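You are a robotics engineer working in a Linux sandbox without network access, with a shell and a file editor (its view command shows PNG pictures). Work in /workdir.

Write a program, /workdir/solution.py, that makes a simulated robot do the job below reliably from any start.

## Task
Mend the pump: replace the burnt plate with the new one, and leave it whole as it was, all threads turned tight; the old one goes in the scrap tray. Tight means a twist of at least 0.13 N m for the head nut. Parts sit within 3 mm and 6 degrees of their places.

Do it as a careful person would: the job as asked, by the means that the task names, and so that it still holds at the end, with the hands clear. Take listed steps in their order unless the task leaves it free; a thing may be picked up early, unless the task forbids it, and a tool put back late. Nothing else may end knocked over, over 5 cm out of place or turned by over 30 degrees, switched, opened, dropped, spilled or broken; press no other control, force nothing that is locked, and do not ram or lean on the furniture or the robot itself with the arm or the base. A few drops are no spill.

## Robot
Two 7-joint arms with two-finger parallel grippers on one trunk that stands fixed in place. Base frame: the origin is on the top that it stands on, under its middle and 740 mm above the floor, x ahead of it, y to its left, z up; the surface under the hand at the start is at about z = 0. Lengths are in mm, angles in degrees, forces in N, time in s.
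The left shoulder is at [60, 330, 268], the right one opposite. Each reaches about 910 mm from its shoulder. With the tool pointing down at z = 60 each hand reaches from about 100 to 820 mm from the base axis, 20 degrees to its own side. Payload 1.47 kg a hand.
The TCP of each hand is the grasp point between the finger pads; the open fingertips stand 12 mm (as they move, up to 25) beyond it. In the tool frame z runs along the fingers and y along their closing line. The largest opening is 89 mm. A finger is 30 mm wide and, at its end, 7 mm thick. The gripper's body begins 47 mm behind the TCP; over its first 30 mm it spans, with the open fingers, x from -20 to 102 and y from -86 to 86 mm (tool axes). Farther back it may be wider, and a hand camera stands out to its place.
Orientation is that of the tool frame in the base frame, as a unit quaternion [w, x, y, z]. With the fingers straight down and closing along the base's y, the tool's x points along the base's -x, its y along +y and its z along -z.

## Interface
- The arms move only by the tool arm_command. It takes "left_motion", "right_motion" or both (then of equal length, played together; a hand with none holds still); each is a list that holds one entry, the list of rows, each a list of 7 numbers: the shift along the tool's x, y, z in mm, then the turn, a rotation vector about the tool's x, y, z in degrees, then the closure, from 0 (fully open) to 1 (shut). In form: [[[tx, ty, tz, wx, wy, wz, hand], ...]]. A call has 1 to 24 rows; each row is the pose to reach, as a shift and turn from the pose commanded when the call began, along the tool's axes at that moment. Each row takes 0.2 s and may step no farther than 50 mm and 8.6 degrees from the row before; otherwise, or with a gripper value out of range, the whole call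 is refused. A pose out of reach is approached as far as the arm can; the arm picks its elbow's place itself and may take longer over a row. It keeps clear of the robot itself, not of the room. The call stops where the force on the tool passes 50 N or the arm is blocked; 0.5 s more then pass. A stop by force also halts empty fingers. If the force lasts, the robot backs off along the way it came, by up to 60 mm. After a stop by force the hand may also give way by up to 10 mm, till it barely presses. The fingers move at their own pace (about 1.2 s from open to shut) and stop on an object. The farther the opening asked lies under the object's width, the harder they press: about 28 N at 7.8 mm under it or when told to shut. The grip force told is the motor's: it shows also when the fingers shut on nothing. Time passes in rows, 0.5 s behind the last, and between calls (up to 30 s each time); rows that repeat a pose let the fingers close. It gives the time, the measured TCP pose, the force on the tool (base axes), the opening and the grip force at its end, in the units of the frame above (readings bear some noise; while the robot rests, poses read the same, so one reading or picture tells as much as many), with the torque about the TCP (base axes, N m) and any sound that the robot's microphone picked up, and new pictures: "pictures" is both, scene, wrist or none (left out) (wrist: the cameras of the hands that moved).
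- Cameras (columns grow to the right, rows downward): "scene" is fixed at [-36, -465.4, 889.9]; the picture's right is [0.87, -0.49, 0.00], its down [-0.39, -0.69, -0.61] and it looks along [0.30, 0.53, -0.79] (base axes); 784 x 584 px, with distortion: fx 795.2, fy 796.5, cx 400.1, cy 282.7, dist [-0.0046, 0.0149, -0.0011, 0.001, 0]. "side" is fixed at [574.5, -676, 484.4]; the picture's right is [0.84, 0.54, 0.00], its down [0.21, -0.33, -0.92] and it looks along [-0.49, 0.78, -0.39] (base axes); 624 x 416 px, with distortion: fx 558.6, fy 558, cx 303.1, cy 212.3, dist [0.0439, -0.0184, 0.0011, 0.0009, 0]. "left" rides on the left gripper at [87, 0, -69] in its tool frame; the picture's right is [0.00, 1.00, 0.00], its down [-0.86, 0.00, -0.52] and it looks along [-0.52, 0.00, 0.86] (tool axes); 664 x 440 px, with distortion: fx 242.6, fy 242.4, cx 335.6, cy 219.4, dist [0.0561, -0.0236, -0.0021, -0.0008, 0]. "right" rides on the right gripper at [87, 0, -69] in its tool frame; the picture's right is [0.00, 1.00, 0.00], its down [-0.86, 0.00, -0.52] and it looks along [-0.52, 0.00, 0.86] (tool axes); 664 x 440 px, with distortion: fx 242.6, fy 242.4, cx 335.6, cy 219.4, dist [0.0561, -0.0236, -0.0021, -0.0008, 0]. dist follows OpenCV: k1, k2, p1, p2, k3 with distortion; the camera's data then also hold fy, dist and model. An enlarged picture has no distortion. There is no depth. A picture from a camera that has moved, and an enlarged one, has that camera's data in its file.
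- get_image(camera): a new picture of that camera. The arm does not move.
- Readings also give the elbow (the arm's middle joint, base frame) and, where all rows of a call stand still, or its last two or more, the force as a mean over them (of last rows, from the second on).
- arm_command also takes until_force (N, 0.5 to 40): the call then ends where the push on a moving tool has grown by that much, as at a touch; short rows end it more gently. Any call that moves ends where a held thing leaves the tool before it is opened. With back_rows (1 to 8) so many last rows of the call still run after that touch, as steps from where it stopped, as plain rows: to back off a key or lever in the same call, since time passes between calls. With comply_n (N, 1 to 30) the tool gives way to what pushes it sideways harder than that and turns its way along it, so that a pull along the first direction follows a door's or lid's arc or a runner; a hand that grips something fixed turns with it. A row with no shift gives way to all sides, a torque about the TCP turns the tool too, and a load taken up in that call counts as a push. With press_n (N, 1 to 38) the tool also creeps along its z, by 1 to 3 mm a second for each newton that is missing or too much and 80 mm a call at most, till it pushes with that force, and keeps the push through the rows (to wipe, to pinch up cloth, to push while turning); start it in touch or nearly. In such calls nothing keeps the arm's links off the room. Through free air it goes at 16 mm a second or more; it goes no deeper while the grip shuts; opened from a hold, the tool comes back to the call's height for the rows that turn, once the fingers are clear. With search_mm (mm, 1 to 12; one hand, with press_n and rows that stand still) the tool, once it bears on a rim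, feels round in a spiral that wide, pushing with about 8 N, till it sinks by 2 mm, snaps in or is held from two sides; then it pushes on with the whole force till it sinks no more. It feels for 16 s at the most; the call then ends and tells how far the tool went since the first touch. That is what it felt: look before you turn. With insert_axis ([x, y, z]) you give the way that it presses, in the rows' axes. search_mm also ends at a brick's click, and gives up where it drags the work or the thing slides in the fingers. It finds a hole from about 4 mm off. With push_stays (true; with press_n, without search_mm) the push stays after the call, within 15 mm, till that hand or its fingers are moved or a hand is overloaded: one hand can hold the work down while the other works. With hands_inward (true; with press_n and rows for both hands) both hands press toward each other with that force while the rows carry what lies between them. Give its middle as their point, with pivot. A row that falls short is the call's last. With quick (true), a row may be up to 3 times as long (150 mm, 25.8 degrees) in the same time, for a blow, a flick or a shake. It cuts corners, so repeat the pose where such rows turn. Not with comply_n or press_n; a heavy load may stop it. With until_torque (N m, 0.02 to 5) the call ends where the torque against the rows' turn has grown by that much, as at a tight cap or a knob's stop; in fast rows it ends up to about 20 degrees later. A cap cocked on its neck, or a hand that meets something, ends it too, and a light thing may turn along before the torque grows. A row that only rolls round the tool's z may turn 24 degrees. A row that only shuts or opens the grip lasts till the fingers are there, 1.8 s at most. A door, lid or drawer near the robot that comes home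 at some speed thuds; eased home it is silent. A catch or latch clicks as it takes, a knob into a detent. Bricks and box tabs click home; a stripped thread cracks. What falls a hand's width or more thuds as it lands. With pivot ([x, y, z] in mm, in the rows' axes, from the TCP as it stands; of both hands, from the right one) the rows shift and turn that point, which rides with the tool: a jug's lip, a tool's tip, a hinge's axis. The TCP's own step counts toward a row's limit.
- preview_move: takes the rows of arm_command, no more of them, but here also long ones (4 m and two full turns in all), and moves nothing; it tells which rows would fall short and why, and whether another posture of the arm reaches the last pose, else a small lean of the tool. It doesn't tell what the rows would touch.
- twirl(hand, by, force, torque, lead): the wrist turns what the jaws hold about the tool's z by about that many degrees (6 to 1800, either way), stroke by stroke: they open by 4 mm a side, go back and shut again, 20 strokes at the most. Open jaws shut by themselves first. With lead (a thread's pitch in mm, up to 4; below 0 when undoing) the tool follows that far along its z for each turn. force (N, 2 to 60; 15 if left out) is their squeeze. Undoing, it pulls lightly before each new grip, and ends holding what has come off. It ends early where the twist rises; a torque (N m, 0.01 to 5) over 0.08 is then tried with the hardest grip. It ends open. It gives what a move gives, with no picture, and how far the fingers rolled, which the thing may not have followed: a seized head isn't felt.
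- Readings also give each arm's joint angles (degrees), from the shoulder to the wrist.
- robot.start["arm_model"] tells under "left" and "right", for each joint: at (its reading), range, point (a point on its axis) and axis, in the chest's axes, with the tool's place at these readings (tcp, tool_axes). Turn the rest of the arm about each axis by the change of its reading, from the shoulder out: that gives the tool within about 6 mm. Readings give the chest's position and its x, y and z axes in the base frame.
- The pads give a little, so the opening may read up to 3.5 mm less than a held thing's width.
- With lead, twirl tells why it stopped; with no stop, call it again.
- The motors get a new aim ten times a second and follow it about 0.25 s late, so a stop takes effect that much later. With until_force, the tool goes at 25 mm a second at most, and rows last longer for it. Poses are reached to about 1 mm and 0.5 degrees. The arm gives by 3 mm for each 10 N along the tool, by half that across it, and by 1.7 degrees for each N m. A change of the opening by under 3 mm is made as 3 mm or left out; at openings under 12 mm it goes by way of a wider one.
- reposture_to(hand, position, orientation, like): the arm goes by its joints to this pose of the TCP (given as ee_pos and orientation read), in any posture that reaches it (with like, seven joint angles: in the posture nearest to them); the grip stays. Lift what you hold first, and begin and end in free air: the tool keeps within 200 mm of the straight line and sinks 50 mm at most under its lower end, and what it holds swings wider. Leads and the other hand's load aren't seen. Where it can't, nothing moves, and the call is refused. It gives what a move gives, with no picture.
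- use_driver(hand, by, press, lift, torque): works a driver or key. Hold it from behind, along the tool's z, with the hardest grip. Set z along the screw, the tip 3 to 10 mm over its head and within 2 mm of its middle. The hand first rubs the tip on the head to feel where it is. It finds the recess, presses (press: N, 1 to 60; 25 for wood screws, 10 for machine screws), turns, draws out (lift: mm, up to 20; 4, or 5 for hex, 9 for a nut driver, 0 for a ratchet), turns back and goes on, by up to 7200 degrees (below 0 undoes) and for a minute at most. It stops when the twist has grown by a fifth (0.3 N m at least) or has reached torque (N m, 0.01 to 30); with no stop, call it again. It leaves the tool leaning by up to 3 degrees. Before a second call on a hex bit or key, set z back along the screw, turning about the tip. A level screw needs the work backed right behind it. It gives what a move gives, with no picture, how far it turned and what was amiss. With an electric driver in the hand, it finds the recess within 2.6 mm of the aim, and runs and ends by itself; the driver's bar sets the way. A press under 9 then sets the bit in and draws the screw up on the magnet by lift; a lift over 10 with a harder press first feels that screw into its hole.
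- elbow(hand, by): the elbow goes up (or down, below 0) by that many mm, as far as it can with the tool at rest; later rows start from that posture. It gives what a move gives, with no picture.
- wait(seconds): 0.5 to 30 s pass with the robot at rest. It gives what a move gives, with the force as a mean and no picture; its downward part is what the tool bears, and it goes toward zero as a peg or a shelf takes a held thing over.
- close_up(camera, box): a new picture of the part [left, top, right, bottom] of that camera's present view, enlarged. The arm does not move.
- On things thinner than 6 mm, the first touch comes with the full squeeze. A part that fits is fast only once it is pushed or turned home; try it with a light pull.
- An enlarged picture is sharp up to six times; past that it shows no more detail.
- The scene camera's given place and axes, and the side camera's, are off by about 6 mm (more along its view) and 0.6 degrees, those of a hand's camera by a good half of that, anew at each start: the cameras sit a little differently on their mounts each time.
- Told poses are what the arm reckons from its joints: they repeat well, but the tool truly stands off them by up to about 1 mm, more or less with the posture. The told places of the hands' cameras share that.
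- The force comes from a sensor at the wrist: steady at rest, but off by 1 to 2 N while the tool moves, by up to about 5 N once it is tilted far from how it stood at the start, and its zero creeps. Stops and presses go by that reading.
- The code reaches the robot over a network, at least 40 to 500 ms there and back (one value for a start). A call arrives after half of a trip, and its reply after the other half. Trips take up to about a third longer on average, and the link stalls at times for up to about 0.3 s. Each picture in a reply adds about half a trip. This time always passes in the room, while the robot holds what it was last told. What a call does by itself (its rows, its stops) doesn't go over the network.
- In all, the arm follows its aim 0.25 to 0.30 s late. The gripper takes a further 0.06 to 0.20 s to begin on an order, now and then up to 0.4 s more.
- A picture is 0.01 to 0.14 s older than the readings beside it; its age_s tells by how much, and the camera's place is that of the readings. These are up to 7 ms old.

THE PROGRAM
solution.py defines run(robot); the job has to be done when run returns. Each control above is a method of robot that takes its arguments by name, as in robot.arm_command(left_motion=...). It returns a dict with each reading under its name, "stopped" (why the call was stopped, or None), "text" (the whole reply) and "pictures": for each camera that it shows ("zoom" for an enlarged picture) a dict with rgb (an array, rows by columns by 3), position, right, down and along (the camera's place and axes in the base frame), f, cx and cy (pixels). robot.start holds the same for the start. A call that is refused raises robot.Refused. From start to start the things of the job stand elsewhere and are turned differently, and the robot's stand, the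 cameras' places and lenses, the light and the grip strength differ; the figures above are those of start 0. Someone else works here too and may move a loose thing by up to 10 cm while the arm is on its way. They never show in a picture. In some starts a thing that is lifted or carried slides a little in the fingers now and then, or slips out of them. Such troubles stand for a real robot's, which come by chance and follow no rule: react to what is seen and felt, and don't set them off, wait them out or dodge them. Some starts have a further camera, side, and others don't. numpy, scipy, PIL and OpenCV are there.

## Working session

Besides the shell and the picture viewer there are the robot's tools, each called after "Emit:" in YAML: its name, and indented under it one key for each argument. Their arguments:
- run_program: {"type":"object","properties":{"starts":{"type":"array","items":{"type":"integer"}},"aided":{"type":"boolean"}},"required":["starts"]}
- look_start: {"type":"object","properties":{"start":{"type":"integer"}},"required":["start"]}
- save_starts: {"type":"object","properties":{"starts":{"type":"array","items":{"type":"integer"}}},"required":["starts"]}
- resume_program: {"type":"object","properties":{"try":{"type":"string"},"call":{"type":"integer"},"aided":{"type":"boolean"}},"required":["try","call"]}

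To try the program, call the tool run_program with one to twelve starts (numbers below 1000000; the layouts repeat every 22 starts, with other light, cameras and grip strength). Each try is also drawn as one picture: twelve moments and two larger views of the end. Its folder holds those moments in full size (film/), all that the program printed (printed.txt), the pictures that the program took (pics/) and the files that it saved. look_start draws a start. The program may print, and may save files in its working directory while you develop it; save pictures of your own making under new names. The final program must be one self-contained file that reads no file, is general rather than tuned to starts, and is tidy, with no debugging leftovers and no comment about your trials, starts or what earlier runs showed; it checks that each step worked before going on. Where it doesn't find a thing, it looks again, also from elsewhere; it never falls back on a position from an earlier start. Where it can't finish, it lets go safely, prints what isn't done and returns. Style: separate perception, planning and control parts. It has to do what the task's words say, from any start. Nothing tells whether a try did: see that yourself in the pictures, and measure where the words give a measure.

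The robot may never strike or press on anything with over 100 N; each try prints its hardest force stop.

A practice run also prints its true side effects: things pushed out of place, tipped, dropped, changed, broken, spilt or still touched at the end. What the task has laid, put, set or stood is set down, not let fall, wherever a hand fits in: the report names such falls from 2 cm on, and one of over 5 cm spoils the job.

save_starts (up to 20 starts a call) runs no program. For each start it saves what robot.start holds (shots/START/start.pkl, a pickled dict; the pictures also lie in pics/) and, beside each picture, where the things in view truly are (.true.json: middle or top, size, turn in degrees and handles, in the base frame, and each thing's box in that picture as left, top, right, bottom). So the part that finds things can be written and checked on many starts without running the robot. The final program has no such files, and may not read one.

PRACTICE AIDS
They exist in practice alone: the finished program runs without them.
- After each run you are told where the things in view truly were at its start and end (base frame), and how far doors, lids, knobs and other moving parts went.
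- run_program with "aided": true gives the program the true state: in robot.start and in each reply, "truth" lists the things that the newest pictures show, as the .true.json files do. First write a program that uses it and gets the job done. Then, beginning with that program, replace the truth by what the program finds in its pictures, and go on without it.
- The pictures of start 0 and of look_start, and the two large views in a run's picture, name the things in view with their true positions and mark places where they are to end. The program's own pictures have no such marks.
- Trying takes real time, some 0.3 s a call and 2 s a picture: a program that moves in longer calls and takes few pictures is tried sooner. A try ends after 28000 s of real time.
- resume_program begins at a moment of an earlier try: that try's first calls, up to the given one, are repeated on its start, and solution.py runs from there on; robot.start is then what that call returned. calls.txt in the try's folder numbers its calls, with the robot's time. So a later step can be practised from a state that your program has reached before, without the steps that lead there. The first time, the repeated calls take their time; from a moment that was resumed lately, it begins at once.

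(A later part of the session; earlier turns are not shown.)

Emit:
run_program:
  starts: [23,24,28,29,33,36,30,40]
  aided: true

```text
start 23: the program crashed; ended at 473 s after 208 calls; force stops 0; side effects: none; picture: runs/024_start23/film.png
truly, at the start (base frame, mm): new plate middle [104.0, -653.0, 5.0], turned -36.0 degrees; finned cylinder head middle [200.0, -470.0, 106.0], turned -90.0 degrees; red air shroud middle [200.0, -470.0, 133.0], turned -90.0 degrees; head nut middle [167.0, -423.0, 133.0], turned -90.0 degrees; head nut middle [233.0, -423.0, 133.0], turned -90.0 degrees; head nut middle [167.0, -517.0, 133.0], turned -90.0 degrees; head nut middle [233.0, -517.0, 133.0], turned -90.0 degrees; burnt plate middle [200.0, -470.0, 85.0], turned -90.0 degrees; scrap top [170.0, -162.0, 4.0], turned -80.0 degrees; red-handled valve middle [266.0, 39.0, 38.0], turned -90.0 degrees; push-in gauge middle [217.0, 39.0, 32.0], turned -90.0 degrees; push-in coupler middle [272.0, 93.0, 40.0], turned -90.0 degrees; white flow valve middle [211.0, 93.0, 35.0], turned -90.0 degrees; bronze silencer middle [162.0, 39.0, 36.0], turned -90.0 degrees; push-in coupler middle [272.0, 147.0, 40.0], turned -90.0 degrees; black end cap middle [162.0, 93.0, 23.0], turned -90.0 degrees
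truly, at the end (base frame, mm): new plate middle [104.0, -653.0, 5.0], turned -36.0 degrees; finned cylinder head middle [200.0, -470.0, 106.0], turned -90.0 degrees; red air shroud middle [200.0, -470.0, 133.0], turned -90.0 degrees; head nut middle [340.0, -335.0, 10.0], turned 110.0 degrees; head nut middle [233.0, -423.0, 133.0], turned -90.0 degrees; head nut middle [167.0, -517.0, 133.0], turned -90.0 degrees; head nut middle [337.0, -534.0, 10.0], turned 84.0 degrees; burnt plate middle [200.0, -470.0, 85.0], turned -90.0 degrees; scrap top [170.0, -162.0, 4.0], turned -80.0 degrees; pump leaflet middle [533.0, -414.0, 133.0], turned -89.0 degrees
tip at [ 340. -350.    7.  -60.   60.] 1.6 twist -61
  J [3.4, -19.5, 30.8, 170.8, -58.4, 46.1, 141.6]
n0_lying {'name': 'head nut', 'centre': [340.0, -335.0, 10.0], 'size': [21.0, 21.0, 15.0], 'yaw': 110.0, 'tilt': 98, 'foot_top_z': [-2.0, 21.0]}
tip at [ 340. -550.    7.  -90.   60.] 1.1 twist -55
  J [-138.2, -40.2, 151.5, 143.4, 114.7, -43.2, -8.4]
n1_lying {'name': 'head nut', 'centre': [337.0, -534.0, 10.0], 'size': [21.0, 21.0, 15.0], 'yaw': 84.0, 'tilt': 98, 'foot_top_z': [-2.0, 21.0]}
Traceback (most recent call last):
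  File "solution.py", line 1781, in run
    tip(h, nut); nut.shape = LYING_NUT; nut.pose = nut.pose @ frame(yaw=180); views(h, nut, f'n{k}_lying')
                                                                              ~~~~~^^^^^^^^^^^^^^^^^^^^^^^
  File "solution.py", line 1774, in views
    job.go(h, twisted(h.side, (*nut.pose[:2, 3], 85), tw))
    ~~~~~~^^^^^^^^^^^^^^^^^^^^^^^^^^^^^^^^^^^^^^^^^^^^^^^^
  File "solution.py", line 1228, in go
    hand.travel(space.route(hand.pose, hand.twist, goal, hand.body))
    ~~~~~~~~~~~^^^^^^^^^^^^^^^^^^^^^^^^^^^^^^^^^^^^^^^^^^^^^^^^^^^^^
  File "solution.py", line 1082, in travel
    if self.follow(route[first:first + 20]):
       ~~~~~~~~~~~^^^^^^^^^^^^^^^^^^^^^^^^^
  File "solution.py", line 1076, in follow
    raise Setback('the arm fell short of a pose')
<run_path>.Setback: the arm fell short of a pose

start 24: the program ran to its end; ended at 725 s after 341 calls; force stops 0; side effects: none; picture: runs/024_start24/film.png
truly, at the start (base frame, mm): new plate middle [138.0, -533.0, 5.0], turned -85.0 degrees; finned cylinder head middle [250.0, -420.0, 106.0], turned -90.0 degrees; red air shroud middle [250.0, -420.0, 133.0], turned -90.0 degrees; head nut middle [217.0, -373.0, 133.0], turned -90.0 degrees; head nut middle [283.0, -373.0, 133.0], turned -90.0 degrees; head nut middle [217.0, -467.0, 133.0], turned -90.0 degrees; head nut middle [283.0, -467.0, 133.0], turned -90.0 degrees; burnt plate middle [250.0, -420.0, 85.0], turned -90.0 degrees; scrap top [191.0, -170.0, 4.0], turned -57.0 degrees; red-handled valve middle [315.0, 89.0, 38.0], turned -90.0 degrees; pump leaflet middle [508.0, -234.0, 133.0], turned -93.0 degrees; push-in gauge middle [267.0, 89.0, 32.0], turned -90.0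 degrees; push-in coupler middle [322.0, 143.0, 40.0], turned -90.0 degrees; bronze silencer middle [212.0, 89.0, 36.0], turned -90.0 degrees; white flow valve middle [261.0, 143.0, 35.0], turned -90.0 degrees; push-in coupler middle [322.0, 197.0, 40.0], turned -90.0 degrees
truly, at the end (base frame, mm): new plate middle [138.0, -533.0, 5.0], turned -85.0 degrees; finned cylinder head middle [250.0, -420.0, 106.0], turned -90.0 degrees; red air shroud middle [250.0, -420.0, 133.0], turned -90.0 degrees; head nut middle [276.0, -597.0, 9.0], turned -92.0 degrees; head nut middle [370.0, -555.0, 8.0], turned -121.0 degrees; head nut middle [217.0, -467.0, 133.0], turned -90.0 degrees; head nut middle [431.0, -506.0, 8.0], turned -152.0 degrees; burnt plate middle [250.0, -420.0, 85.0], turned -90.0 degrees; scrap top [191.0, -170.0, 4.0], turned -57.0 degrees; pump leaflet middle [528.0, -223.0, 133.0], turned -89.0 degrees
tip at [ 290. -600.    7.    0.   60.] 1.9 twist 53
  J [-25.7, -11.6, -49.0, 161.9, 76.2, 38.4, -142.5]
n0_lying {'name': 'head nut', 'centre': [276.0, -597.0, 9.0], 'size': [21.0, 21.0, 15.0], 'yaw': -92.0, 'tilt': 93, 'foot_top_z': [-5.0, 23.0]}
tip at [ 440. -500.    7.   30.   60.] 1.4 twist 57
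  J [-13.7, 13.8, -39.7, 147.1, 88.0, 68.2, -155.0]
n1_lying {'name': 'head nut', 'centre': [424.0, -503.0, 10.0], 'size': [21.0, 21.0, 15.0], 'yaw': -152.0, 'tilt': 98, 'foot_top_z': [-2.0, 21.0]}
width 20.5
tip at [ 440. -500.    7.   30.   60.] 0.4 twist 56
  J [-26.5, 9.7, -25.0, 147.3, 86.1, 62.9, -152.5]
n1_upturned {'name': 'head nut', 'centre': [431.0, -506.0, 8.0], 'size': [21.0, 21.0, 15.0], 'yaw': -152.0, 'tilt': 180, 'foot_top_z': [0.0, 15.0]}
n2_up {'name': 'head nut', 'centre': [370.0, -555.0, 8.0], 'size': [21.0, 21.0, 15.0], 'yaw': -121.0, 'tilt': 0, 'foot_top_z': [0.0, 15.0]}

start 28: the program crashed; ended at 477 s after 221 calls; force stops 0; side effects: none; picture: runs/024_start28/film.png
truly, at the start (base frame, mm): new plate middle [101.0, -196.0, 5.0], turned 127.0 degrees; finned cylinder head middle [200.0, -70.0, 106.0], turned -90.0 degrees; red air shroud middle [200.0, -70.0, 133.0], turned -90.0 degrees; head nut middle [167.0, -23.0, 133.0], turned -90.0 degrees; head nut middle [233.0, -23.0, 133.0], turned -90.0 degrees; head nut middle [167.0, -117.0, 133.0], turned -90.0 degrees; head nut middle [233.0, -117.0, 133.0], turned -90.0 degrees; burnt plate middle [200.0, -70.0, 85.0], turned -90.0 degrees; scrap top [83.0, 155.0, 4.0], turned -101.0 degrees; pump leaflet middle [573.0, -24.0, 133.0], turned -91.0 degrees
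truly, at the end (base frame, mm): new plate middle [101.0, -196.0, 5.0], turned 127.0 degrees; finned cylinder head middle [200.0, -70.0, 106.0], turned -90.0 degrees; red air shroud middle [200.0, -70.0, 133.0], turned -90.0 degrees; head nut middle [343.0, -64.0, 9.0], turned 6.0 degrees; head nut middle [233.0, -23.0, 133.0], turned -90.0 degrees; head nut middle [167.0, -117.0, 133.0], turned -90.0 degrees; head nut middle [382.0, -164.0, 8.0], turned 38.0 degrees; burnt plate middle [200.0, -70.0, 85.0], turned -90.0 degrees; scrap top [83.0, 155.0, 4.0], turned -101.0 degrees; scrap tray middle [83.0, 155.0, 11.0], turned -101.0 degrees; pump leaflet middle [573.0, -24.0, 133.0], turned -91.0 degrees
truly, parts that move: small parts box lid turns from 0 (shut) to 150 (open) degrees: -0 at the start, -0 to -0 on the way, -0 at the end
tip at [340.   0.   7.  90.  60.] 1.3 twist 43
it did not come to rest at the right height
tip at [340. -50.   7.  90.  60.] 1.4 twist 48
  J [54.3, 4.9, -37.6, 156.4, 95.5, 59.2, -156.6]
n0_lying {'name': 'head nut', 'centre': [343.0, -64.0, 9.0], 'size': [21.0, 21.0, 15.0], 'yaw': 6.0, 'tilt': 97, 'foot_top_z': [-6.0, 24.0]}
tip at [ 390. -150.    7.   60.   60.] 1.2 twist 34
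the arm was stopped on its way
tip at [ 390. -150.    7.   60.   60.] 1.2 twist 34
the arm was stopped on its way
tip at [ 390. -150.    7.   60.   60.] 1.2 twist 34
  J [104.6, -47.3, -131.8, 170.2, -57.6, -31.2, -44.7]
n1_lying {'name': 'head nut', 'centre': [387.0, -162.0, 10.0], 'size': [21.0, 21.0, 15.0], 'yaw': -21.0, 'tilt': 90, 'foot_top_z': [-4.0, 23.0]}
width 19.2
tip at [ 390. -150.    7.   60.   60.] 0.2 twist 33
  J [127.3, -36.0, -147.0, 166.9, -65.0, -47.0, -27.7]
n1_upturned {'name': 'head nut', 'centre': [382.0, -164.0, 8.0], 'size': [21.0, 21.0, 15.0], 'yaw': 38.0, 'tilt': 180, 'foot_top_z': [0.0, 15.0]}
Traceback (most recent call last):
  File "solution.py", line 1778, in run
    while h is None: h = job.unscrew(nut)
                         ~~~~~~~~~~~^^^^^
  File "solution.py", line 1729, in g
    try: r = f(self, *a, **k)
             ~^^^^^^^^^^^^^^^
  File "solution.py", line 1572, in unscrew
    hand.follow([raised(tool, 25.0)])
    ~~~~~~~~~~~^^^^^^^^^^^^^^^^^^^^^^
  File "solution.py", line 1076, in follow
    raise Setback('the arm fell short of a pose')
<run_path>.Setback: the arm fell short of a pose

start 29: the program crashed; ended at 499 s after 225 calls; force stops 0; side effects: none; picture: runs/024_start29/film.png
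truly, at the start (base frame, mm): new plate middle [321.0, -645.0, 5.0], turned 104.0 degrees; finned cylinder head middle [200.0, -470.0, 106.0], turned -90.0 degrees; red air shroud middle [200.0, -470.0, 133.0], turned -90.0 degrees; head nut middle [167.0, -423.0, 133.0], turned -90.0 degrees; head nut middle [233.0, -423.0, 133.0], turned -90.0 degrees; head nut middle [167.0, -517.0, 133.0], turned -90.0 degrees; head nut middle [233.0, -517.0, 133.0], turned -90.0 degrees; burnt plate middle [200.0, -470.0, 85.0], turned -90.0 degrees; scrap top [182.0, -203.0, 4.0], turned -89.0 degrees; red-handled valve middle [265.0, 39.0, 38.0], turned -90.0 degrees; push-in gauge middle [217.0, 39.0, 32.0], turned -90.0 degrees; push-in coupler middle [272.0, 93.0, 40.0], turned -90.0 degrees; white flow valve middle [211.0, 93.0, 35.0], turned -90.0 degrees; push-in coupler middle [272.0, 147.0, 40.0], turned -90.0 degrees; bronze silencer middle [162.0, 39.0, 36.0], turned -90.0 degrees; black end cap middle [162.0, 93.0, 23.0], turned -90.0 degrees
truly, at the end (base frame, mm): new plate middle [321.0, -645.0, 5.0], turned 104.0 degrees; finned cylinder head middle [200.0, -470.0, 106.0], turned -90.0 degrees; red air shroud middle [200.0, -470.0, 133.0], turned -90.0 degrees; head nut middle [426.0, -554.0, 9.0], turned -61.0 degrees; head nut middle [233.0, -423.0, 133.0], turned -90.0 degrees; head nut middle [167.0, -517.0, 133.0], turned -90.0 degrees; head nut middle [382.0, -59.0, 10.0], turned -34.0 degrees; burnt plate middle [200.0, -470.0, 85.0], turned -90.0 degrees; scrap top [182.0, -203.0, 4.0], turned -89.0 degrees; red-handled valve middle [265.0, 39.0, 38.0], turned -90.0 degrees; push-in coupler middle [272.0, 93.0, 40.0], turned -90.0 degrees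; push-in gauge middle [217.0, 39.0, 32.0], turned -90.0 degrees; white flow valve middle [211.0, 93.0, 35.0], turned -90.0 degrees; pump leaflet middle [526.0, -253.0, 133.0], turned -105.0 degrees; push-in coupler middle [272.0, 147.0, 40.0], turned -90.0 degrees; bronze silencer middle [162.0, 39.0, 36.0], turned -90.0 degrees
tip at [ 440. -550.    7.   30.   60.] 2.4 twist 63
  J [70.9, -17.2, -120.9, 142.5, 61.2, 37.9, -134.8]
n0_lying {'name': 'head nut', 'centre': [426.0, -554.0, 9.0], 'size': [21.0, 21.0, 15.0], 'yaw': -61.0, 'tilt': 93, 'foot_top_z': [-5.0, 23.0]}
tip at [ 340. -300.    7.  -90.   60.] 2.6 twist -101
the arm cannot reach there
tip at [ 390. -100.    7.   60.   60.] 3.0 twist 27
the arm fell short of a pose
tip at [ 340. -250.    7.  -90.   60.] 3.1 twist -111
the arm cannot reach there
tip at [390. -50.   7.  60.  60.] 3.3 twist 21
  J [110.6, -0.7, -82.2, 159.9, 138.7, 42.6, -165.4]
n1_lying {'name': 'head nut', 'centre': [382.0, -59.0, 10.0], 'size': [21.0, 21.0, 15.0], 'yaw': -34.0, 'tilt': 90, 'foot_top_z': [-4.0, 23.0]}
Traceback (most recent call last):
  File "solution.py", line 1781, in run
    tip(h, nut); nut.shape = LYING_NUT; nut.pose = nut.pose @ frame(yaw=180); views(h, nut, f'n{k}_lying')
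                                                                              ~~~~~^^^^^^^^^^^^^^^^^^^^^^^
  File "solution.py", line 1774, in views
    job.go(h, twisted(h.side, (*nut.pose[:2, 3], 85), tw))
    ~~~~~~^^^^^^^^^^^^^^^^^^^^^^^^^^^^^^^^^^^^^^^^^^^^^^^^
  File "solution.py", line 1228, in go
    hand.travel(space.route(hand.pose, hand.twist, goal, hand.body))
    ~~~~~~~~~~~^^^^^^^^^^^^^^^^^^^^^^^^^^^^^^^^^^^^^^^^^^^^^^^^^^^^^
  File "solution.py", line 1082, in travel
    if self.follow(route[first:first + 20]):
       ~~~~~~~~~~~^^^^^^^^^^^^^^^^^^^^^^^^^
  File "solution.py", line 1076, in follow
    raise Setback('the arm fell short of a pose')
<run_path>.Setback: the arm fell short of a pose

start 33: the program crashed; ended at 287 s after 119 calls; force stops 0; side effects: none; picture: runs/024_start33/film.png
truly, at the start (base frame, mm): new plate middle [258.0, -471.0, 5.0], turned 38.0 degrees; finned cylinder head middle [250.0, -270.0, 106.0], turned -90.0 degrees; red air shroud middle [250.0, -270.0, 133.0], turned -90.0 degrees; head nut middle [217.0, -223.0, 133.0], turned -90.0 degrees; head nut middle [283.0, -223.0, 133.0], turned -90.0 degrees; head nut middle [217.0, -317.0, 133.0], turned -90.0 degrees; head nut middle [283.0, -317.0, 133.0], turned -90.0 degrees; burnt plate middle [250.0, -270.0, 85.0], turned -90.0 degrees; scrap top [207.0, 92.0, 4.0], turned -125.0 degrees; pump leaflet middle [507.0, -66.0, 133.0], turned -107.0 degrees; scrap tray middle [207.0, 92.0, 11.0], turned -125.0 degrees; red-handled valve middle [315.0, 239.0, 38.0], turned -90.0 degrees; push-in gauge middle [267.0, 239.0, 32.0], turned -90.0 degrees; bronze silencer middle [212.0, 239.0, 36.0], turned -90.0 degrees; push-in coupler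 middle [322.0, 293.0, 40.0], turned -90.0 degrees; white flow valve middle [261.0, 293.0, 35.0], turned -90.0 degrees
truly, at the end (base frame, mm): new plate middle [258.0, -471.0, 5.0], turned 38.0 degrees; finned cylinder head middle [250.0, -270.0, 106.0], turned -90.0 degrees; red air shroud middle [250.0, -270.0, 133.0], turned -90.0 degrees; head nut middle [429.0, -362.0, 10.0], turned 32.0 degrees; head nut middle [283.0, -223.0, 133.0], turned -90.0 degrees; head nut middle [217.0, -317.0, 133.0], turned -90.0 degrees; head nut middle [283.0, -317.0, 133.0], turned -90.0 degrees; burnt plate middle [250.0, -270.0, 85.0], turned -90.0 degrees; scrap top [207.0, 92.0, 4.0], turned -125.0 degrees; pump leaflet middle [507.0, -66.0, 133.0], turned -107.0 degrees
tip at [ 440. -350.    7.   30.   60.] 1.9 twist 35
  J [94.1, -37.6, -147.6, 164.7, -69.5, -44.2, -26.4]
n0_lying {'name': 'head nut', 'centre': [429.0, -362.0, 10.0], 'size': [21.0, 21.0, 15.0], 'yaw': 32.0, 'tilt': 98, 'foot_top_z': [-2.0, 21.0]}
Traceback (most recent call last):
  File "solution.py", line 1778, in run
    while h is None: h = job.unscrew(nut)
                         ~~~~~~~~~~~^^^^^
  File "solution.py", line 1729, in g
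    try: r = f(self, *a, **k)
             ~^^^^^^^^^^^^^^^
  File "solution.py", line 1572, in unscrew
    hand.follow([raised(tool, 25.0)])
    ~~~~~~~~~~~^^^^^^^^^^^^^^^^^^^^^^
  File "solution.py", line 1076, in follow
    raise Setback('the arm fell short of a pose')
<run_path>.Setback: the arm fell short of a pose

start 36: the program crashed; ended at 378 s after 176 calls; force stops 0; side effects: none; picture: runs/024_start36/film.png
truly, at the start (base frame, mm): new plate middle [269.0, -348.0, 5.0], turned 173.0 degrees; finned cylinder head middle [200.0, -170.0, 106.0], turned -90.0 degrees; red air shroud middle [200.0, -170.0, 133.0], turned -90.0 degrees; head nut middle [167.0, -123.0, 133.0], turned -90.0 degrees; head nut middle [233.0, -123.0, 133.0], turned -90.0 degrees; head nut middle [167.0, -217.0, 133.0], turned -90.0 degrees; head nut middle [233.0, -217.0, 133.0], turned -90.0 degrees; burnt plate middle [200.0, -170.0, 85.0], turned -90.0 degrees; scrap top [201.0, 109.0, 4.0], turned -92.0 degrees; pump leaflet middle [491.0, -39.0, 133.0], turned -91.0 degrees; scrap tray middle [201.0, 109.0, 11.0], turned -92.0 degrees
truly, at the end (base frame, mm): new plate middle [269.0, -348.0, 5.0], turned 173.0 degrees; finned cylinder head middle [200.0, -170.0, 106.0], turned -90.0 degrees; red air shroud middle [200.0, -170.0, 133.0], turned -90.0 degrees; head nut middle [527.0, -402.0, 10.0], turned -86.0 degrees; head nut middle [233.0, -123.0, 133.0], turned -90.0 degrees; head nut middle [167.0, -217.0, 133.0], turned -90.0 degrees; head nut middle [429.0, 288.0, 10.0], turned 32.0 degrees; burnt plate middle [200.0, -170.0, 85.0], turned -90.0 degrees; scrap top [201.0, 109.0, 4.0], turned -92.0 degrees; red-handled valve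 middle [266.0, 339.0, 38.0], turned -90.0 degrees; push-in coupler middle [272.0, 393.0, 40.0], turned -90.0 degrees; push-in gauge middle [217.0, 339.0, 32.0], turned -90.0 degrees; push-in coupler middle [272.0, 447.0, 40.0], turned -90.0 degrees; white flow valve middle [211.0, 393.0, 35.0], turned -90.0 degrees; red-handled valve middle [266.0, 501.0, 38.0], turned -90.0 degrees; bronze silencer middle [162.0, 339.0, 36.0], turned -90.0 degrees
tip at [ 540. -400.    7.    0.   60.] 3.1 twist 9
  J [130.5, -38.2, -147.8, 159.5, -10.0, -67.2, -24.6]
n0_lying {'name': 'head nut', 'centre': [527.0, -402.0, 10.0], 'size': [21.0, 21.0, 15.0], 'yaw': -86.0, 'tilt': 90, 'foot_top_z': [-4.0, 23.0]}
tip at [440. 300.   7.  30.  60.] 3.8 twist -30
  J [70.7, 60.7, 9.9, 79.6, 73.5, -45.8, -49.0]
Traceback (most recent call last):
  File "solution.py", line 1781, in run
    tip(h, nut); nut.shape = LYING_NUT; nut.pose = nut.pose @ frame(yaw=180); views(h, nut, f'n{k}_lying')
                                                                              ~~~~~^^^^^^^^^^^^^^^^^^^^^^^
  File "solution.py", line 1769, in views
    job.go(h, twisted(h.side, (*nut.pose[:2, 3], 150), 0))
    ~~~~~~^^^^^^^^^^^^^^^^^^^^^^^^^^^^^^^^^^^^^^^^^^^^^^^^
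  File "solution.py", line 1228, in go
    hand.travel(space.route(hand.pose, hand.twist, goal, hand.body))
    ~~~~~~~~~~~^^^^^^^^^^^^^^^^^^^^^^^^^^^^^^^^^^^^^^^^^^^^^^^^^^^^^
  File "solution.py", line 1082, in travel
    if self.follow(route[first:first + 20]):
       ~~~~~~~~~~~^^^^^^^^^^^^^^^^^^^^^^^^^
  File "solution.py", line 1076, in follow
    raise Setback('the arm fell short of a pose')
<run_path>.Setback: the arm fell short of a pose

start 30: the program crashed; ended at 345 s after 178 calls; force stops 0; side effects: cp nut3 is still touched; picture: runs/024_start30/film.png
truly, at the start (base frame, mm): new plate middle [344.0, -382.0, 5.0], turned -114.0 degrees; finned cylinder head middle [200.0, -170.0, 106.0], turned -90.0 degrees; red air shroud middle [200.0, -170.0, 133.0], turned -90.0 degrees; head nut middle [167.0, -123.0, 133.0], turned -90.0 degrees; head nut middle [233.0, -123.0, 133.0], turned -90.0 degrees; head nut middle [167.0, -217.0, 133.0], turned -90.0 degrees; head nut middle [233.0, -217.0, 133.0], turned -90.0 degrees; burnt plate middle [200.0, -170.0, 85.0], turned -90.0 degrees; scrap top [150.0, 159.0, 4.0], turned -106.0 degrees; pump leaflet middle [553.0, -190.0, 133.0], turned -90.0 degrees
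truly, at the end (base frame, mm): new plate middle [344.0, -382.0, 5.0], turned -114.0 degrees; finned cylinder head middle [200.0, -170.0, 106.0], turned -90.0 degrees; red air shroud middle [200.0, -170.0, 133.0], turned -90.0 degrees; head nut middle [342.0, -115.0, 10.0], turned 4.0 degrees; head nut middle [233.0, -123.0, 133.0], turned -89.0 degrees; head nut middle [167.0, -217.0, 133.0], turned -90.0 degrees; head nut middle [233.0, -217.0, 141.0], turned -117.0 degrees; burnt plate middle [200.0, -170.0, 85.0], turned -90.0 degrees; scrap top [150.0, 159.0, 4.0], turned -106.0 degrees; pump leaflet middle [553.0, -190.0, 133.0], turned -90.0 degrees; scrap tray middle [150.0, 159.0, 11.0], turned -106.0 degrees
tip at [ 340. -100.    7.   90.   60.] 1.5 twist 54
  J [105.0, -13.8, -98.8, 158.6, 78.8, 46.8, -155.2]
n0_lying {'name': 'head nut', 'centre': [342.0, -115.0, 10.0], 'size': [21.0, 21.0, 15.0], 'yaw': 4.0, 'tilt': 90, 'foot_top_z': [-4.0, 23.0]}
tip at [390.   0.   7.   0.  60.] 2.0 twist -47
it did not come to rest at the right height
tip at [390.  50.   7.   0.  60.] 2.3 twist -51
it did not come to rest at the right height
tip at [440. 100.   7.  30.  60.] 2.6 twist -19
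the arm fell short of a pose
the arm fell short of a pose
Traceback (most recent call last):
  File "solution.py", line 1781, in run
    tip(h, nut); nut.shape = LYING_NUT; nut.pose = nut.pose @ frame(yaw=180); views(h, nut, f'n{k}_lying')
                                                                              ~~~~~^^^^^^^^^^^^^^^^^^^^^^^
  File "solution.py", line 1769, in views
    job.go(h, twisted(h.side, (*nut.pose[:2, 3], 150), 0))
    ~~~~~~^^^^^^^^^^^^^^^^^^^^^^^^^^^^^^^^^^^^^^^^^^^^^^^^
  File "solution.py", line 1228, in go
    hand.travel(space.route(hand.pose, hand.twist, goal, hand.body))
    ~~~~~~~~~~~^^^^^^^^^^^^^^^^^^^^^^^^^^^^^^^^^^^^^^^^^^^^^^^^^^^^^
  File "solution.py", line 1082, in travel
    if self.follow(route[first:first + 20]):
       ~~~~~~~~~~~^^^^^^^^^^^^^^^^^^^^^^^^^
  File "solution.py", line 1076, in follow
    raise Setback('the arm fell short of a pose')
<run_path>.Setback: the arm fell short of a pose

start 40: the program ran to its end; ended at 594 s after 307 calls; force stops 0; side effects: none; picture: runs/024_start40/film.png
truly, at the start (base frame, mm): new plate middle [113.0, -213.0, 5.0], turned -176.0 degrees; finned cylinder head middle [200.0, -70.0, 106.0], turned -90.0 degrees; red air shroud middle [200.0, -70.0, 133.0], turned -90.0 degrees; head nut middle [167.0, -23.0, 133.0], turned -90.0 degrees; head nut middle [233.0, -23.0, 133.0], turned -90.0 degrees; head nut middle [167.0, -117.0, 133.0], turned -90.0 degrees; head nut middle [233.0, -117.0, 133.0], turned -90.0 degrees; burnt plate middle [200.0, -70.0, 85.0], turned -90.0 degrees; scrap top [258.0, 245.0, 4.0], turned -116.0 degrees; pump leaflet middle [571.0, -38.0, 133.0], turned -89.0 degrees
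truly, at the end (base frame, mm): new plate middle [113.0, -213.0, 5.0], turned -176.0 degrees; finned cylinder head middle [200.0, -70.0, 106.0], turned -90.0 degrees; red air shroud middle [200.0, -70.0, 133.0], turned -90.0 degrees; head nut middle [343.0, -13.0, 10.0], turned 3.0 degrees; head nut middle [334.0, -190.0, 8.0], turned -120.0 degrees; head nut middle [167.0, -117.0, 133.0], turned -90.0 degrees; head nut middle [385.0, -109.0, 8.0], turned 63.0 degrees; burnt plate middle [200.0, -70.0, 85.0], turned -90.0 degrees; scrap top [258.0, 245.0, 4.0], turned -116.0 degrees; pump leaflet middle [571.0, -38.0, 133.0], turned -89.0 degrees
truly, parts that move: small parts box lid turns from 0 (shut) to 150 (open) degrees: -0 at the start, -0 to -0 on the way, -0 at the end
tip at [340.   0.   7.  90.  60.] 1.3 twist 43
  J [75.9, 9.3, -49.2, 153.0, 104.6, 58.7, -154.0]
n0_lying {'name': 'head nut', 'centre': [343.0, -13.0, 10.0], 'size': [21.0, 21.0, 15.0], 'yaw': 3.0, 'tilt': 90, 'foot_top_z': [-4.0, 23.0]}
tip at [ 340. -100.    7.   90.   60.] 1.0 twist 54
  J [65.1, 4.7, -59.0, 157.9, 86.1, 63.5, -157.6]
n1_lying {'name': 'head nut', 'centre': [346.0, -116.0, 10.0], 'size': [21.0, 21.0, 15.0], 'yaw': 92.0, 'tilt': 98, 'foot_top_z': [-2.0, 21.0]}
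width 20.6
tip at [ 390. -100.    7.   60.   60.] 0.4 twist 26
  J [21.1, -4.4, -2.7, 163.8, 126.8, 45.9, -161.3]
n1_upturned {'name': 'head nut', 'centre': [385.0, -109.0, 8.0], 'size': [21.0, 21.0, 15.0], 'yaw': 63.0, 'tilt': 180, 'foot_top_z': [0.0, 15.0]}
n2_up {'name': 'head nut', 'centre': [334.0, -190.0, 8.0], 'size': [21.0, 21.0, 15.0], 'yaw': -120.0, 'tilt': 0, 'foot_top_z': [0.0, 15.0]}
```

```bash
cd /workdir; wc -l src/*.py; cat src/1_models.py
```

```text
  255 src/1_models.py
  334 src/2_perception.py
  395 src/3_planning.py
  167 src/4_control.py
  514 src/5_job.py
 1665 total
"""Mends the pump: takes it apart, swaps the burnt valve plate for the new one and builds it up again.

Lengths are in mm, angles in degrees, forces in N. A pose is a 4 x 4 matrix in the base frame. A part's own
frame lies in the middle of its underside, with x along its length and z up.
"""
import math
from dataclasses import dataclass, replace
from functools import cached_property, lru_cache
from itertools import product
from typing import Callable

import cv2
import numpy as np
from scipy.optimize import least_squares
from scipy.spatial.transform import Rotation


# ======================================================================================================
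# Geometry
# ======================================================================================================

def frame(position=(0.0, 0.0, 0.0), yaw=0.0, pitch=0.0):
    """The pose at a position that is turned by yaw about z and then by pitch about its own y."""
    cy, sy = math.cos(math.radians(yaw)), math.sin(math.radians(yaw))
    cp, sp = math.cos(math.radians(pitch)), math.sin(math.radians(pitch))
    return np.array([[cy * cp, -sy, cy * sp, position[0]],
                     [sy * cp, cy, sy * sp, position[1]],
                     [-sp, 0.0, cp, position[2]],
                     [0.0, 0.0, 0.0, 1.0]])


def step_pose(step):
    """The pose for six numbers: a shift and a rotation vector."""
    pose = np.eye(4)
    pose[:3, :3] = Rotation.from_rotvec(step[3:], degrees=True).as_matrix()
    pose[:3, 3] = step[:3]
    return pose


def step_between(start, goal):
    """The shift and rotation vector, in the axes of start, that lead to goal."""
    change = np.linalg.solve(start, goal)
    return np.r_[change[:3, 3], Rotation.from_matrix(change[:3, :3]).as_rotvec(degrees=True)]


def transform(pose, points):
    return np.asarray(points, float) @ pose[:3, :3].T + pose[:3, 3]


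def raised(pose, height):
    return frame((0.0, 0.0, height)) @ pose


def yaw_of(pose):
    return math.degrees(math.atan2(pose[1, 0], pose[0, 0]))


def upright(pose):
    return frame(pose[:3, 3], yaw_of(pose))


def distance(pose, other):
    """How far two poses lie apart, seen from above."""
    return float(np.linalg.norm(pose[:2, 3] - other[:2, 3]))


def wrap(angle, period=360.0):
    return (angle + period / 2) % period - period / 2


def lattice(x, y, z, spacing):
    """Points that fill a box, given by its three ranges."""
    axes = [np.linspace(a, b, math.ceil(abs(b - a) / spacing) + 1) for a, b in (x, y, z)]
    return np.stack(np.meshgrid(*axes), -1).reshape(-1, 3)


# ======================================================================================================
# What the things and the robot look like
# ======================================================================================================

STUDS = np.array([(47.0, 33.0), (-47.0, -33.0), (47.0, -33.0), (-47.0, 33.0)])    # in crosswise order
STUD_TOP = 136.5
THREAD_PITCH = 1.5
PLATE_SEAT, HEAD_SEAT, SHROUD_SEAT, NUT_SEAT = 80.0, 90.0, 122.0, 125.0
TRAY_FLOOR = 4.0
TRAY_INSIDE = np.array([82.0, 64.5])      # half its length and half its width

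# An edge point is a row (x, y, z, normal x, normal y, side); the side says from where it can be seen.
ANY_SIDE, FAR_SIDE, NEAR_SIDE = 0, -1, 1


def arc(centre, radius, z, side=ANY_SIDE, span=(0.0, 360.0)):
    count = round(math.radians(span[1] - span[0]) * radius)
    angles = np.radians(np.linspace(*span, count, endpoint=False))
    normals = np.c_[np.cos(angles), np.sin(angles)]
    return np.c_[centre + radius * normals, np.full(count, z), normals, np.full(count, side)]


def line(start, end, z, side=ANY_SIDE):
    """A straight edge whose normal points to its right."""
    along = np.subtract(end, start, dtype=float)
    length = np.linalg.norm(along)
    points = start + np.outer(np.linspace(0.08, 0.92, math.ceil(length / 2)), along)
    return np.c_[points, np.tile([z, along[1] / length, -along[0] / length, side], (len(points), 1))]


def rectangle(x, y, z):
    corners = [(x[0], y[0]), (x[1], y[0]), (x[1], y[1]), (x[0], y[1])]
    return np.vstack([line(a, b, z) for a, b in zip(corners, corners[1:] + corners[:1])])


def fourfold(rows):
    """Edge points or plain points together with their mirror images about x and y."""
    signs = [np.array([sx, sy, 1, sx, sy, 1])[:rows.shape[1]] for sx, sy in product((1, -1), (1, -1))]
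    return np.vstack([rows * sign for sign in signs])


def flange_sides(z, side):
    return fourfold(np.vstack([line((59, 0), (59, 28), z, side), line((32, 26), (0, 26), z, side)]))


def flange_edges(thickness):
    """The edges of a flat part with four bored lugs."""
    edges = [fourfold(arc(STUDS[0], 5.75, thickness))]
    for z, side in ((thickness, FAR_SIDE), (0.0, NEAR_SIDE)):
        edges += [flange_sides(z, side), fourfold(arc(STUDS[0], 12.5, z, side, (-5.0, 190.0)))]
    return np.vstack(edges)


def slot_edges(z):
    return np.vstack([rectangle((x - 1.6, x + 1.6), (-11, 11), z) for x in (-12, -4, 4, 12)])


def nut_edges(centre, z, bore):
    return np.vstack([arc(centre, bore, z), arc(centre, 8.22, z)])


def area(x, y, z):
    return fourfold(lattice(x, y, (z, z), 3.0))


def flange_blocks(height):
    return [((0, 59), (0, 26), height), ((35, 59), (21, 45), height)]


@dataclass(eq=False)
class Shape:
    """A kind of thing: how to know it in a picture, the room that it takes and how it is gripped."""
    edges: np.ndarray
    patches: dict                 # colour name -> level points that have this colour
    blocks: list                  # (x range, y range, height) in one quarter; the others mirror it
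    period: float = 180.0         # the turn from one pair of faces that can be gripped to the next
    width: float = 0.0            # between the faces that are gripped
    tip_height: float = 0.0       # of the fingertips over its underside
    play: float = 0.0             # how far the grip may lie off its middle

    @property
    def height(self):
        return max(block[2] for block in self.blocks)

    @property
    def radius(self):
        return max(math.hypot(x[1], y[1]) for x, y, _ in self.blocks)

    @property
    def opening(self):
        """To which the jaws are set to come round it or to leave it."""
        return self.width + min(20.0, 0.65 * self.width)

    @cached_property
    def underside(self):
        return np.vstack([fourfold(lattice(x, y, (0, 0), 7.0)) for x, y, _ in self.blocks])

    @cached_property
    def outline(self):
        """Points on its underside and on its top."""
        return np.vstack([fourfold(lattice(x, y, (0, z), 200.0)) for x, y, z in self.blocks] + [self.underside])


NUT = Shape(
    edges=nut_edges((0, 0), 15.0, 5.75),
    patches={'bore': arc((0, 0), 3.0, 15.0)[:, :3]},
    blocks=[((0, 10), (0, 10), 15.0)], period=60.0, width=17.0, tip_height=4.4)
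UPTURNED_NUT = replace(NUT, width=18.5)
LYING_NUT = replace(UPTURNED_NUT, blocks=[((0, 8), (0, 10), 19.0)], period=90.0, tip_height=1.8)   # its top to +x
TUMBLED_NUTS = (UPTURNED_NUT, LYING_NUT)
NUT_SHAPES = (NUT, *TUMBLED_NUTS)
SHROUD = Shape(
    edges=np.vstack([flange_edges(3.0), slot_edges(22.0)]),
    patches={'red': area((38, 56), (0, 22), 3.0)},
    blocks=flange_blocks(3.0) + [((0, 20), (0, 17), 22.0)], width=34.0, tip_height=6.0, play=4.0)
HEAD = Shape(
    edges=np.vstack([fourfold(arc(STUDS[0], radius, 32.0)) for radius in (5.75, 12.0)]
                    + [rectangle((x - 1.5, x + 1.5), (-25, 25), 32.0) for x in range(-28, 29, 8)]),
    patches={'grey': fourfold(arc(STUDS[0], 9.0, 32.0)[:, :3])},
    blocks=flange_blocks(32.0) + [((59, 65), (0, 9), 18.0)], width=52.0, tip_height=6.4, play=8.0)
NEW_PLATE = Shape(
    edges=np.vstack([flange_edges(10.0), fourfold(rectangle((9, 42), (6.5, 15.5), 10.0))]),
    patches={'blue': area((18, 39), (9, 13), 10.0), 'grey': area((0, 54), (0, 3), 10.0)},
    blocks=flange_blocks(10.0), width=52.0, tip_height=1.8, play=12.0)
BURNT_PLATE = Shape(
    edges=np.vstack([flange_edges(10.0), fourfold(rectangle((9, 24), (6.5, 15.5), 10.0))]),
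    patches={'dark': area((0, 54), (0, 22), 10.0)},
    blocks=flange_blocks(10.0), width=52.0, tip_height=1.8, play=12.0)
TRAY = Shape(
    edges=rectangle((-85, 85), (-67.5, 67.5), 22.0),
    patches={'orange': np.vstack([area((66, 80), (0, 62), 22.0), area((0, 66), (50, 62), 22.0)])},
    blocks=[((0, 85), (64, 68), 22.0), ((81, 85), (0, 68), 22.0)])
PUMP = Shape(
    edges=np.vstack([nut_edges(stud, 140.0, 5.3) for stud in STUDS]
                    + [slot_edges(144.0), flange_sides(125.0, FAR_SIDE)]),
    patches={'red': area((38, 56), (0, 18), 125.0)},
    blocks=[((0, 86), (0, 51), 12.0), ((0, 76), (0, 32), 66.0), ((42, 52), (28, 38), STUD_TOP)]
    + flange_blocks(PLATE_SEAT))


@dataclass(eq=False)
class Thing:
    name: str
    shape: Shape
    pose: np.ndarray              # where it was last known to rest
    seat: np.ndarray = None       # where it belongs on the pump
    fitted: bool = False          # whether it sits there now
    lost: bool = False            # whether it has slipped from a hand and has not been seen since


BASES = {'left': np.array([60.0, 330.0]), 'right': np.array([60.0, -330.0])}
OUTWARD = {'left': 1.0, 'right': -1.0}        # along y
SHOULDER_HEIGHT = 268.0
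WRIST_LENGTH, WRIST_OFFSET = 247.0, 76.0      # from the TCP back to the wrist, and from there aside
MAST = [((0.0, 0.0), 62.0, 140.0), ((-25.0, 0.0), 30.0, 600.0)]      # upright cylinders: centre, radius, top
FULL_OPENING = 89.0
FINGER_HALF_WIDTH = 15.0
POINTING_DOWN = np.diag([1.0, -1.0, -1.0, 1.0])


def fingertip_reach(opening):
    """How far the fingertips stand beyond the TCP."""
    return float(np.interp(opening, (5, 20, 40, 55, 70, 89), (24.9, 25.4, 24.3, 22.1, 18.9, 12.4)))


@lru_cache
def gripper_points(opening):
    """Points that fill the hand, in the tool frame."""
    half, tip = opening / 2, fingertip_reach(opening)
    boxes = [((-15, 15), (half, half + 8), (tip, tip - 20)),
             ((-15, 15), (half, half + 14), (tip - 25, tip - 40)),
             ((-15, 15), (half + 10, half + 24), (-22, -38)),
             ((-18, 18), (half + 20, half + 42), (-47, -77)),
             ((-22, 32), (0, 50), (-45, -45)),
             ((-57, -30), (0, 18), (-79, -118)),
             ((75, 112), (0, 15), (-60, -100))]
    side = np.vstack([lattice(*box, 8.0) for box in boxes])
    wrist = [arc((0, 0), radius, z)[::8, :3] for radius, z in ((42, -110), (42, -160), (55, -215))]
    return np.vstack([side, side * [1, -1, 1]] + wrist)
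```

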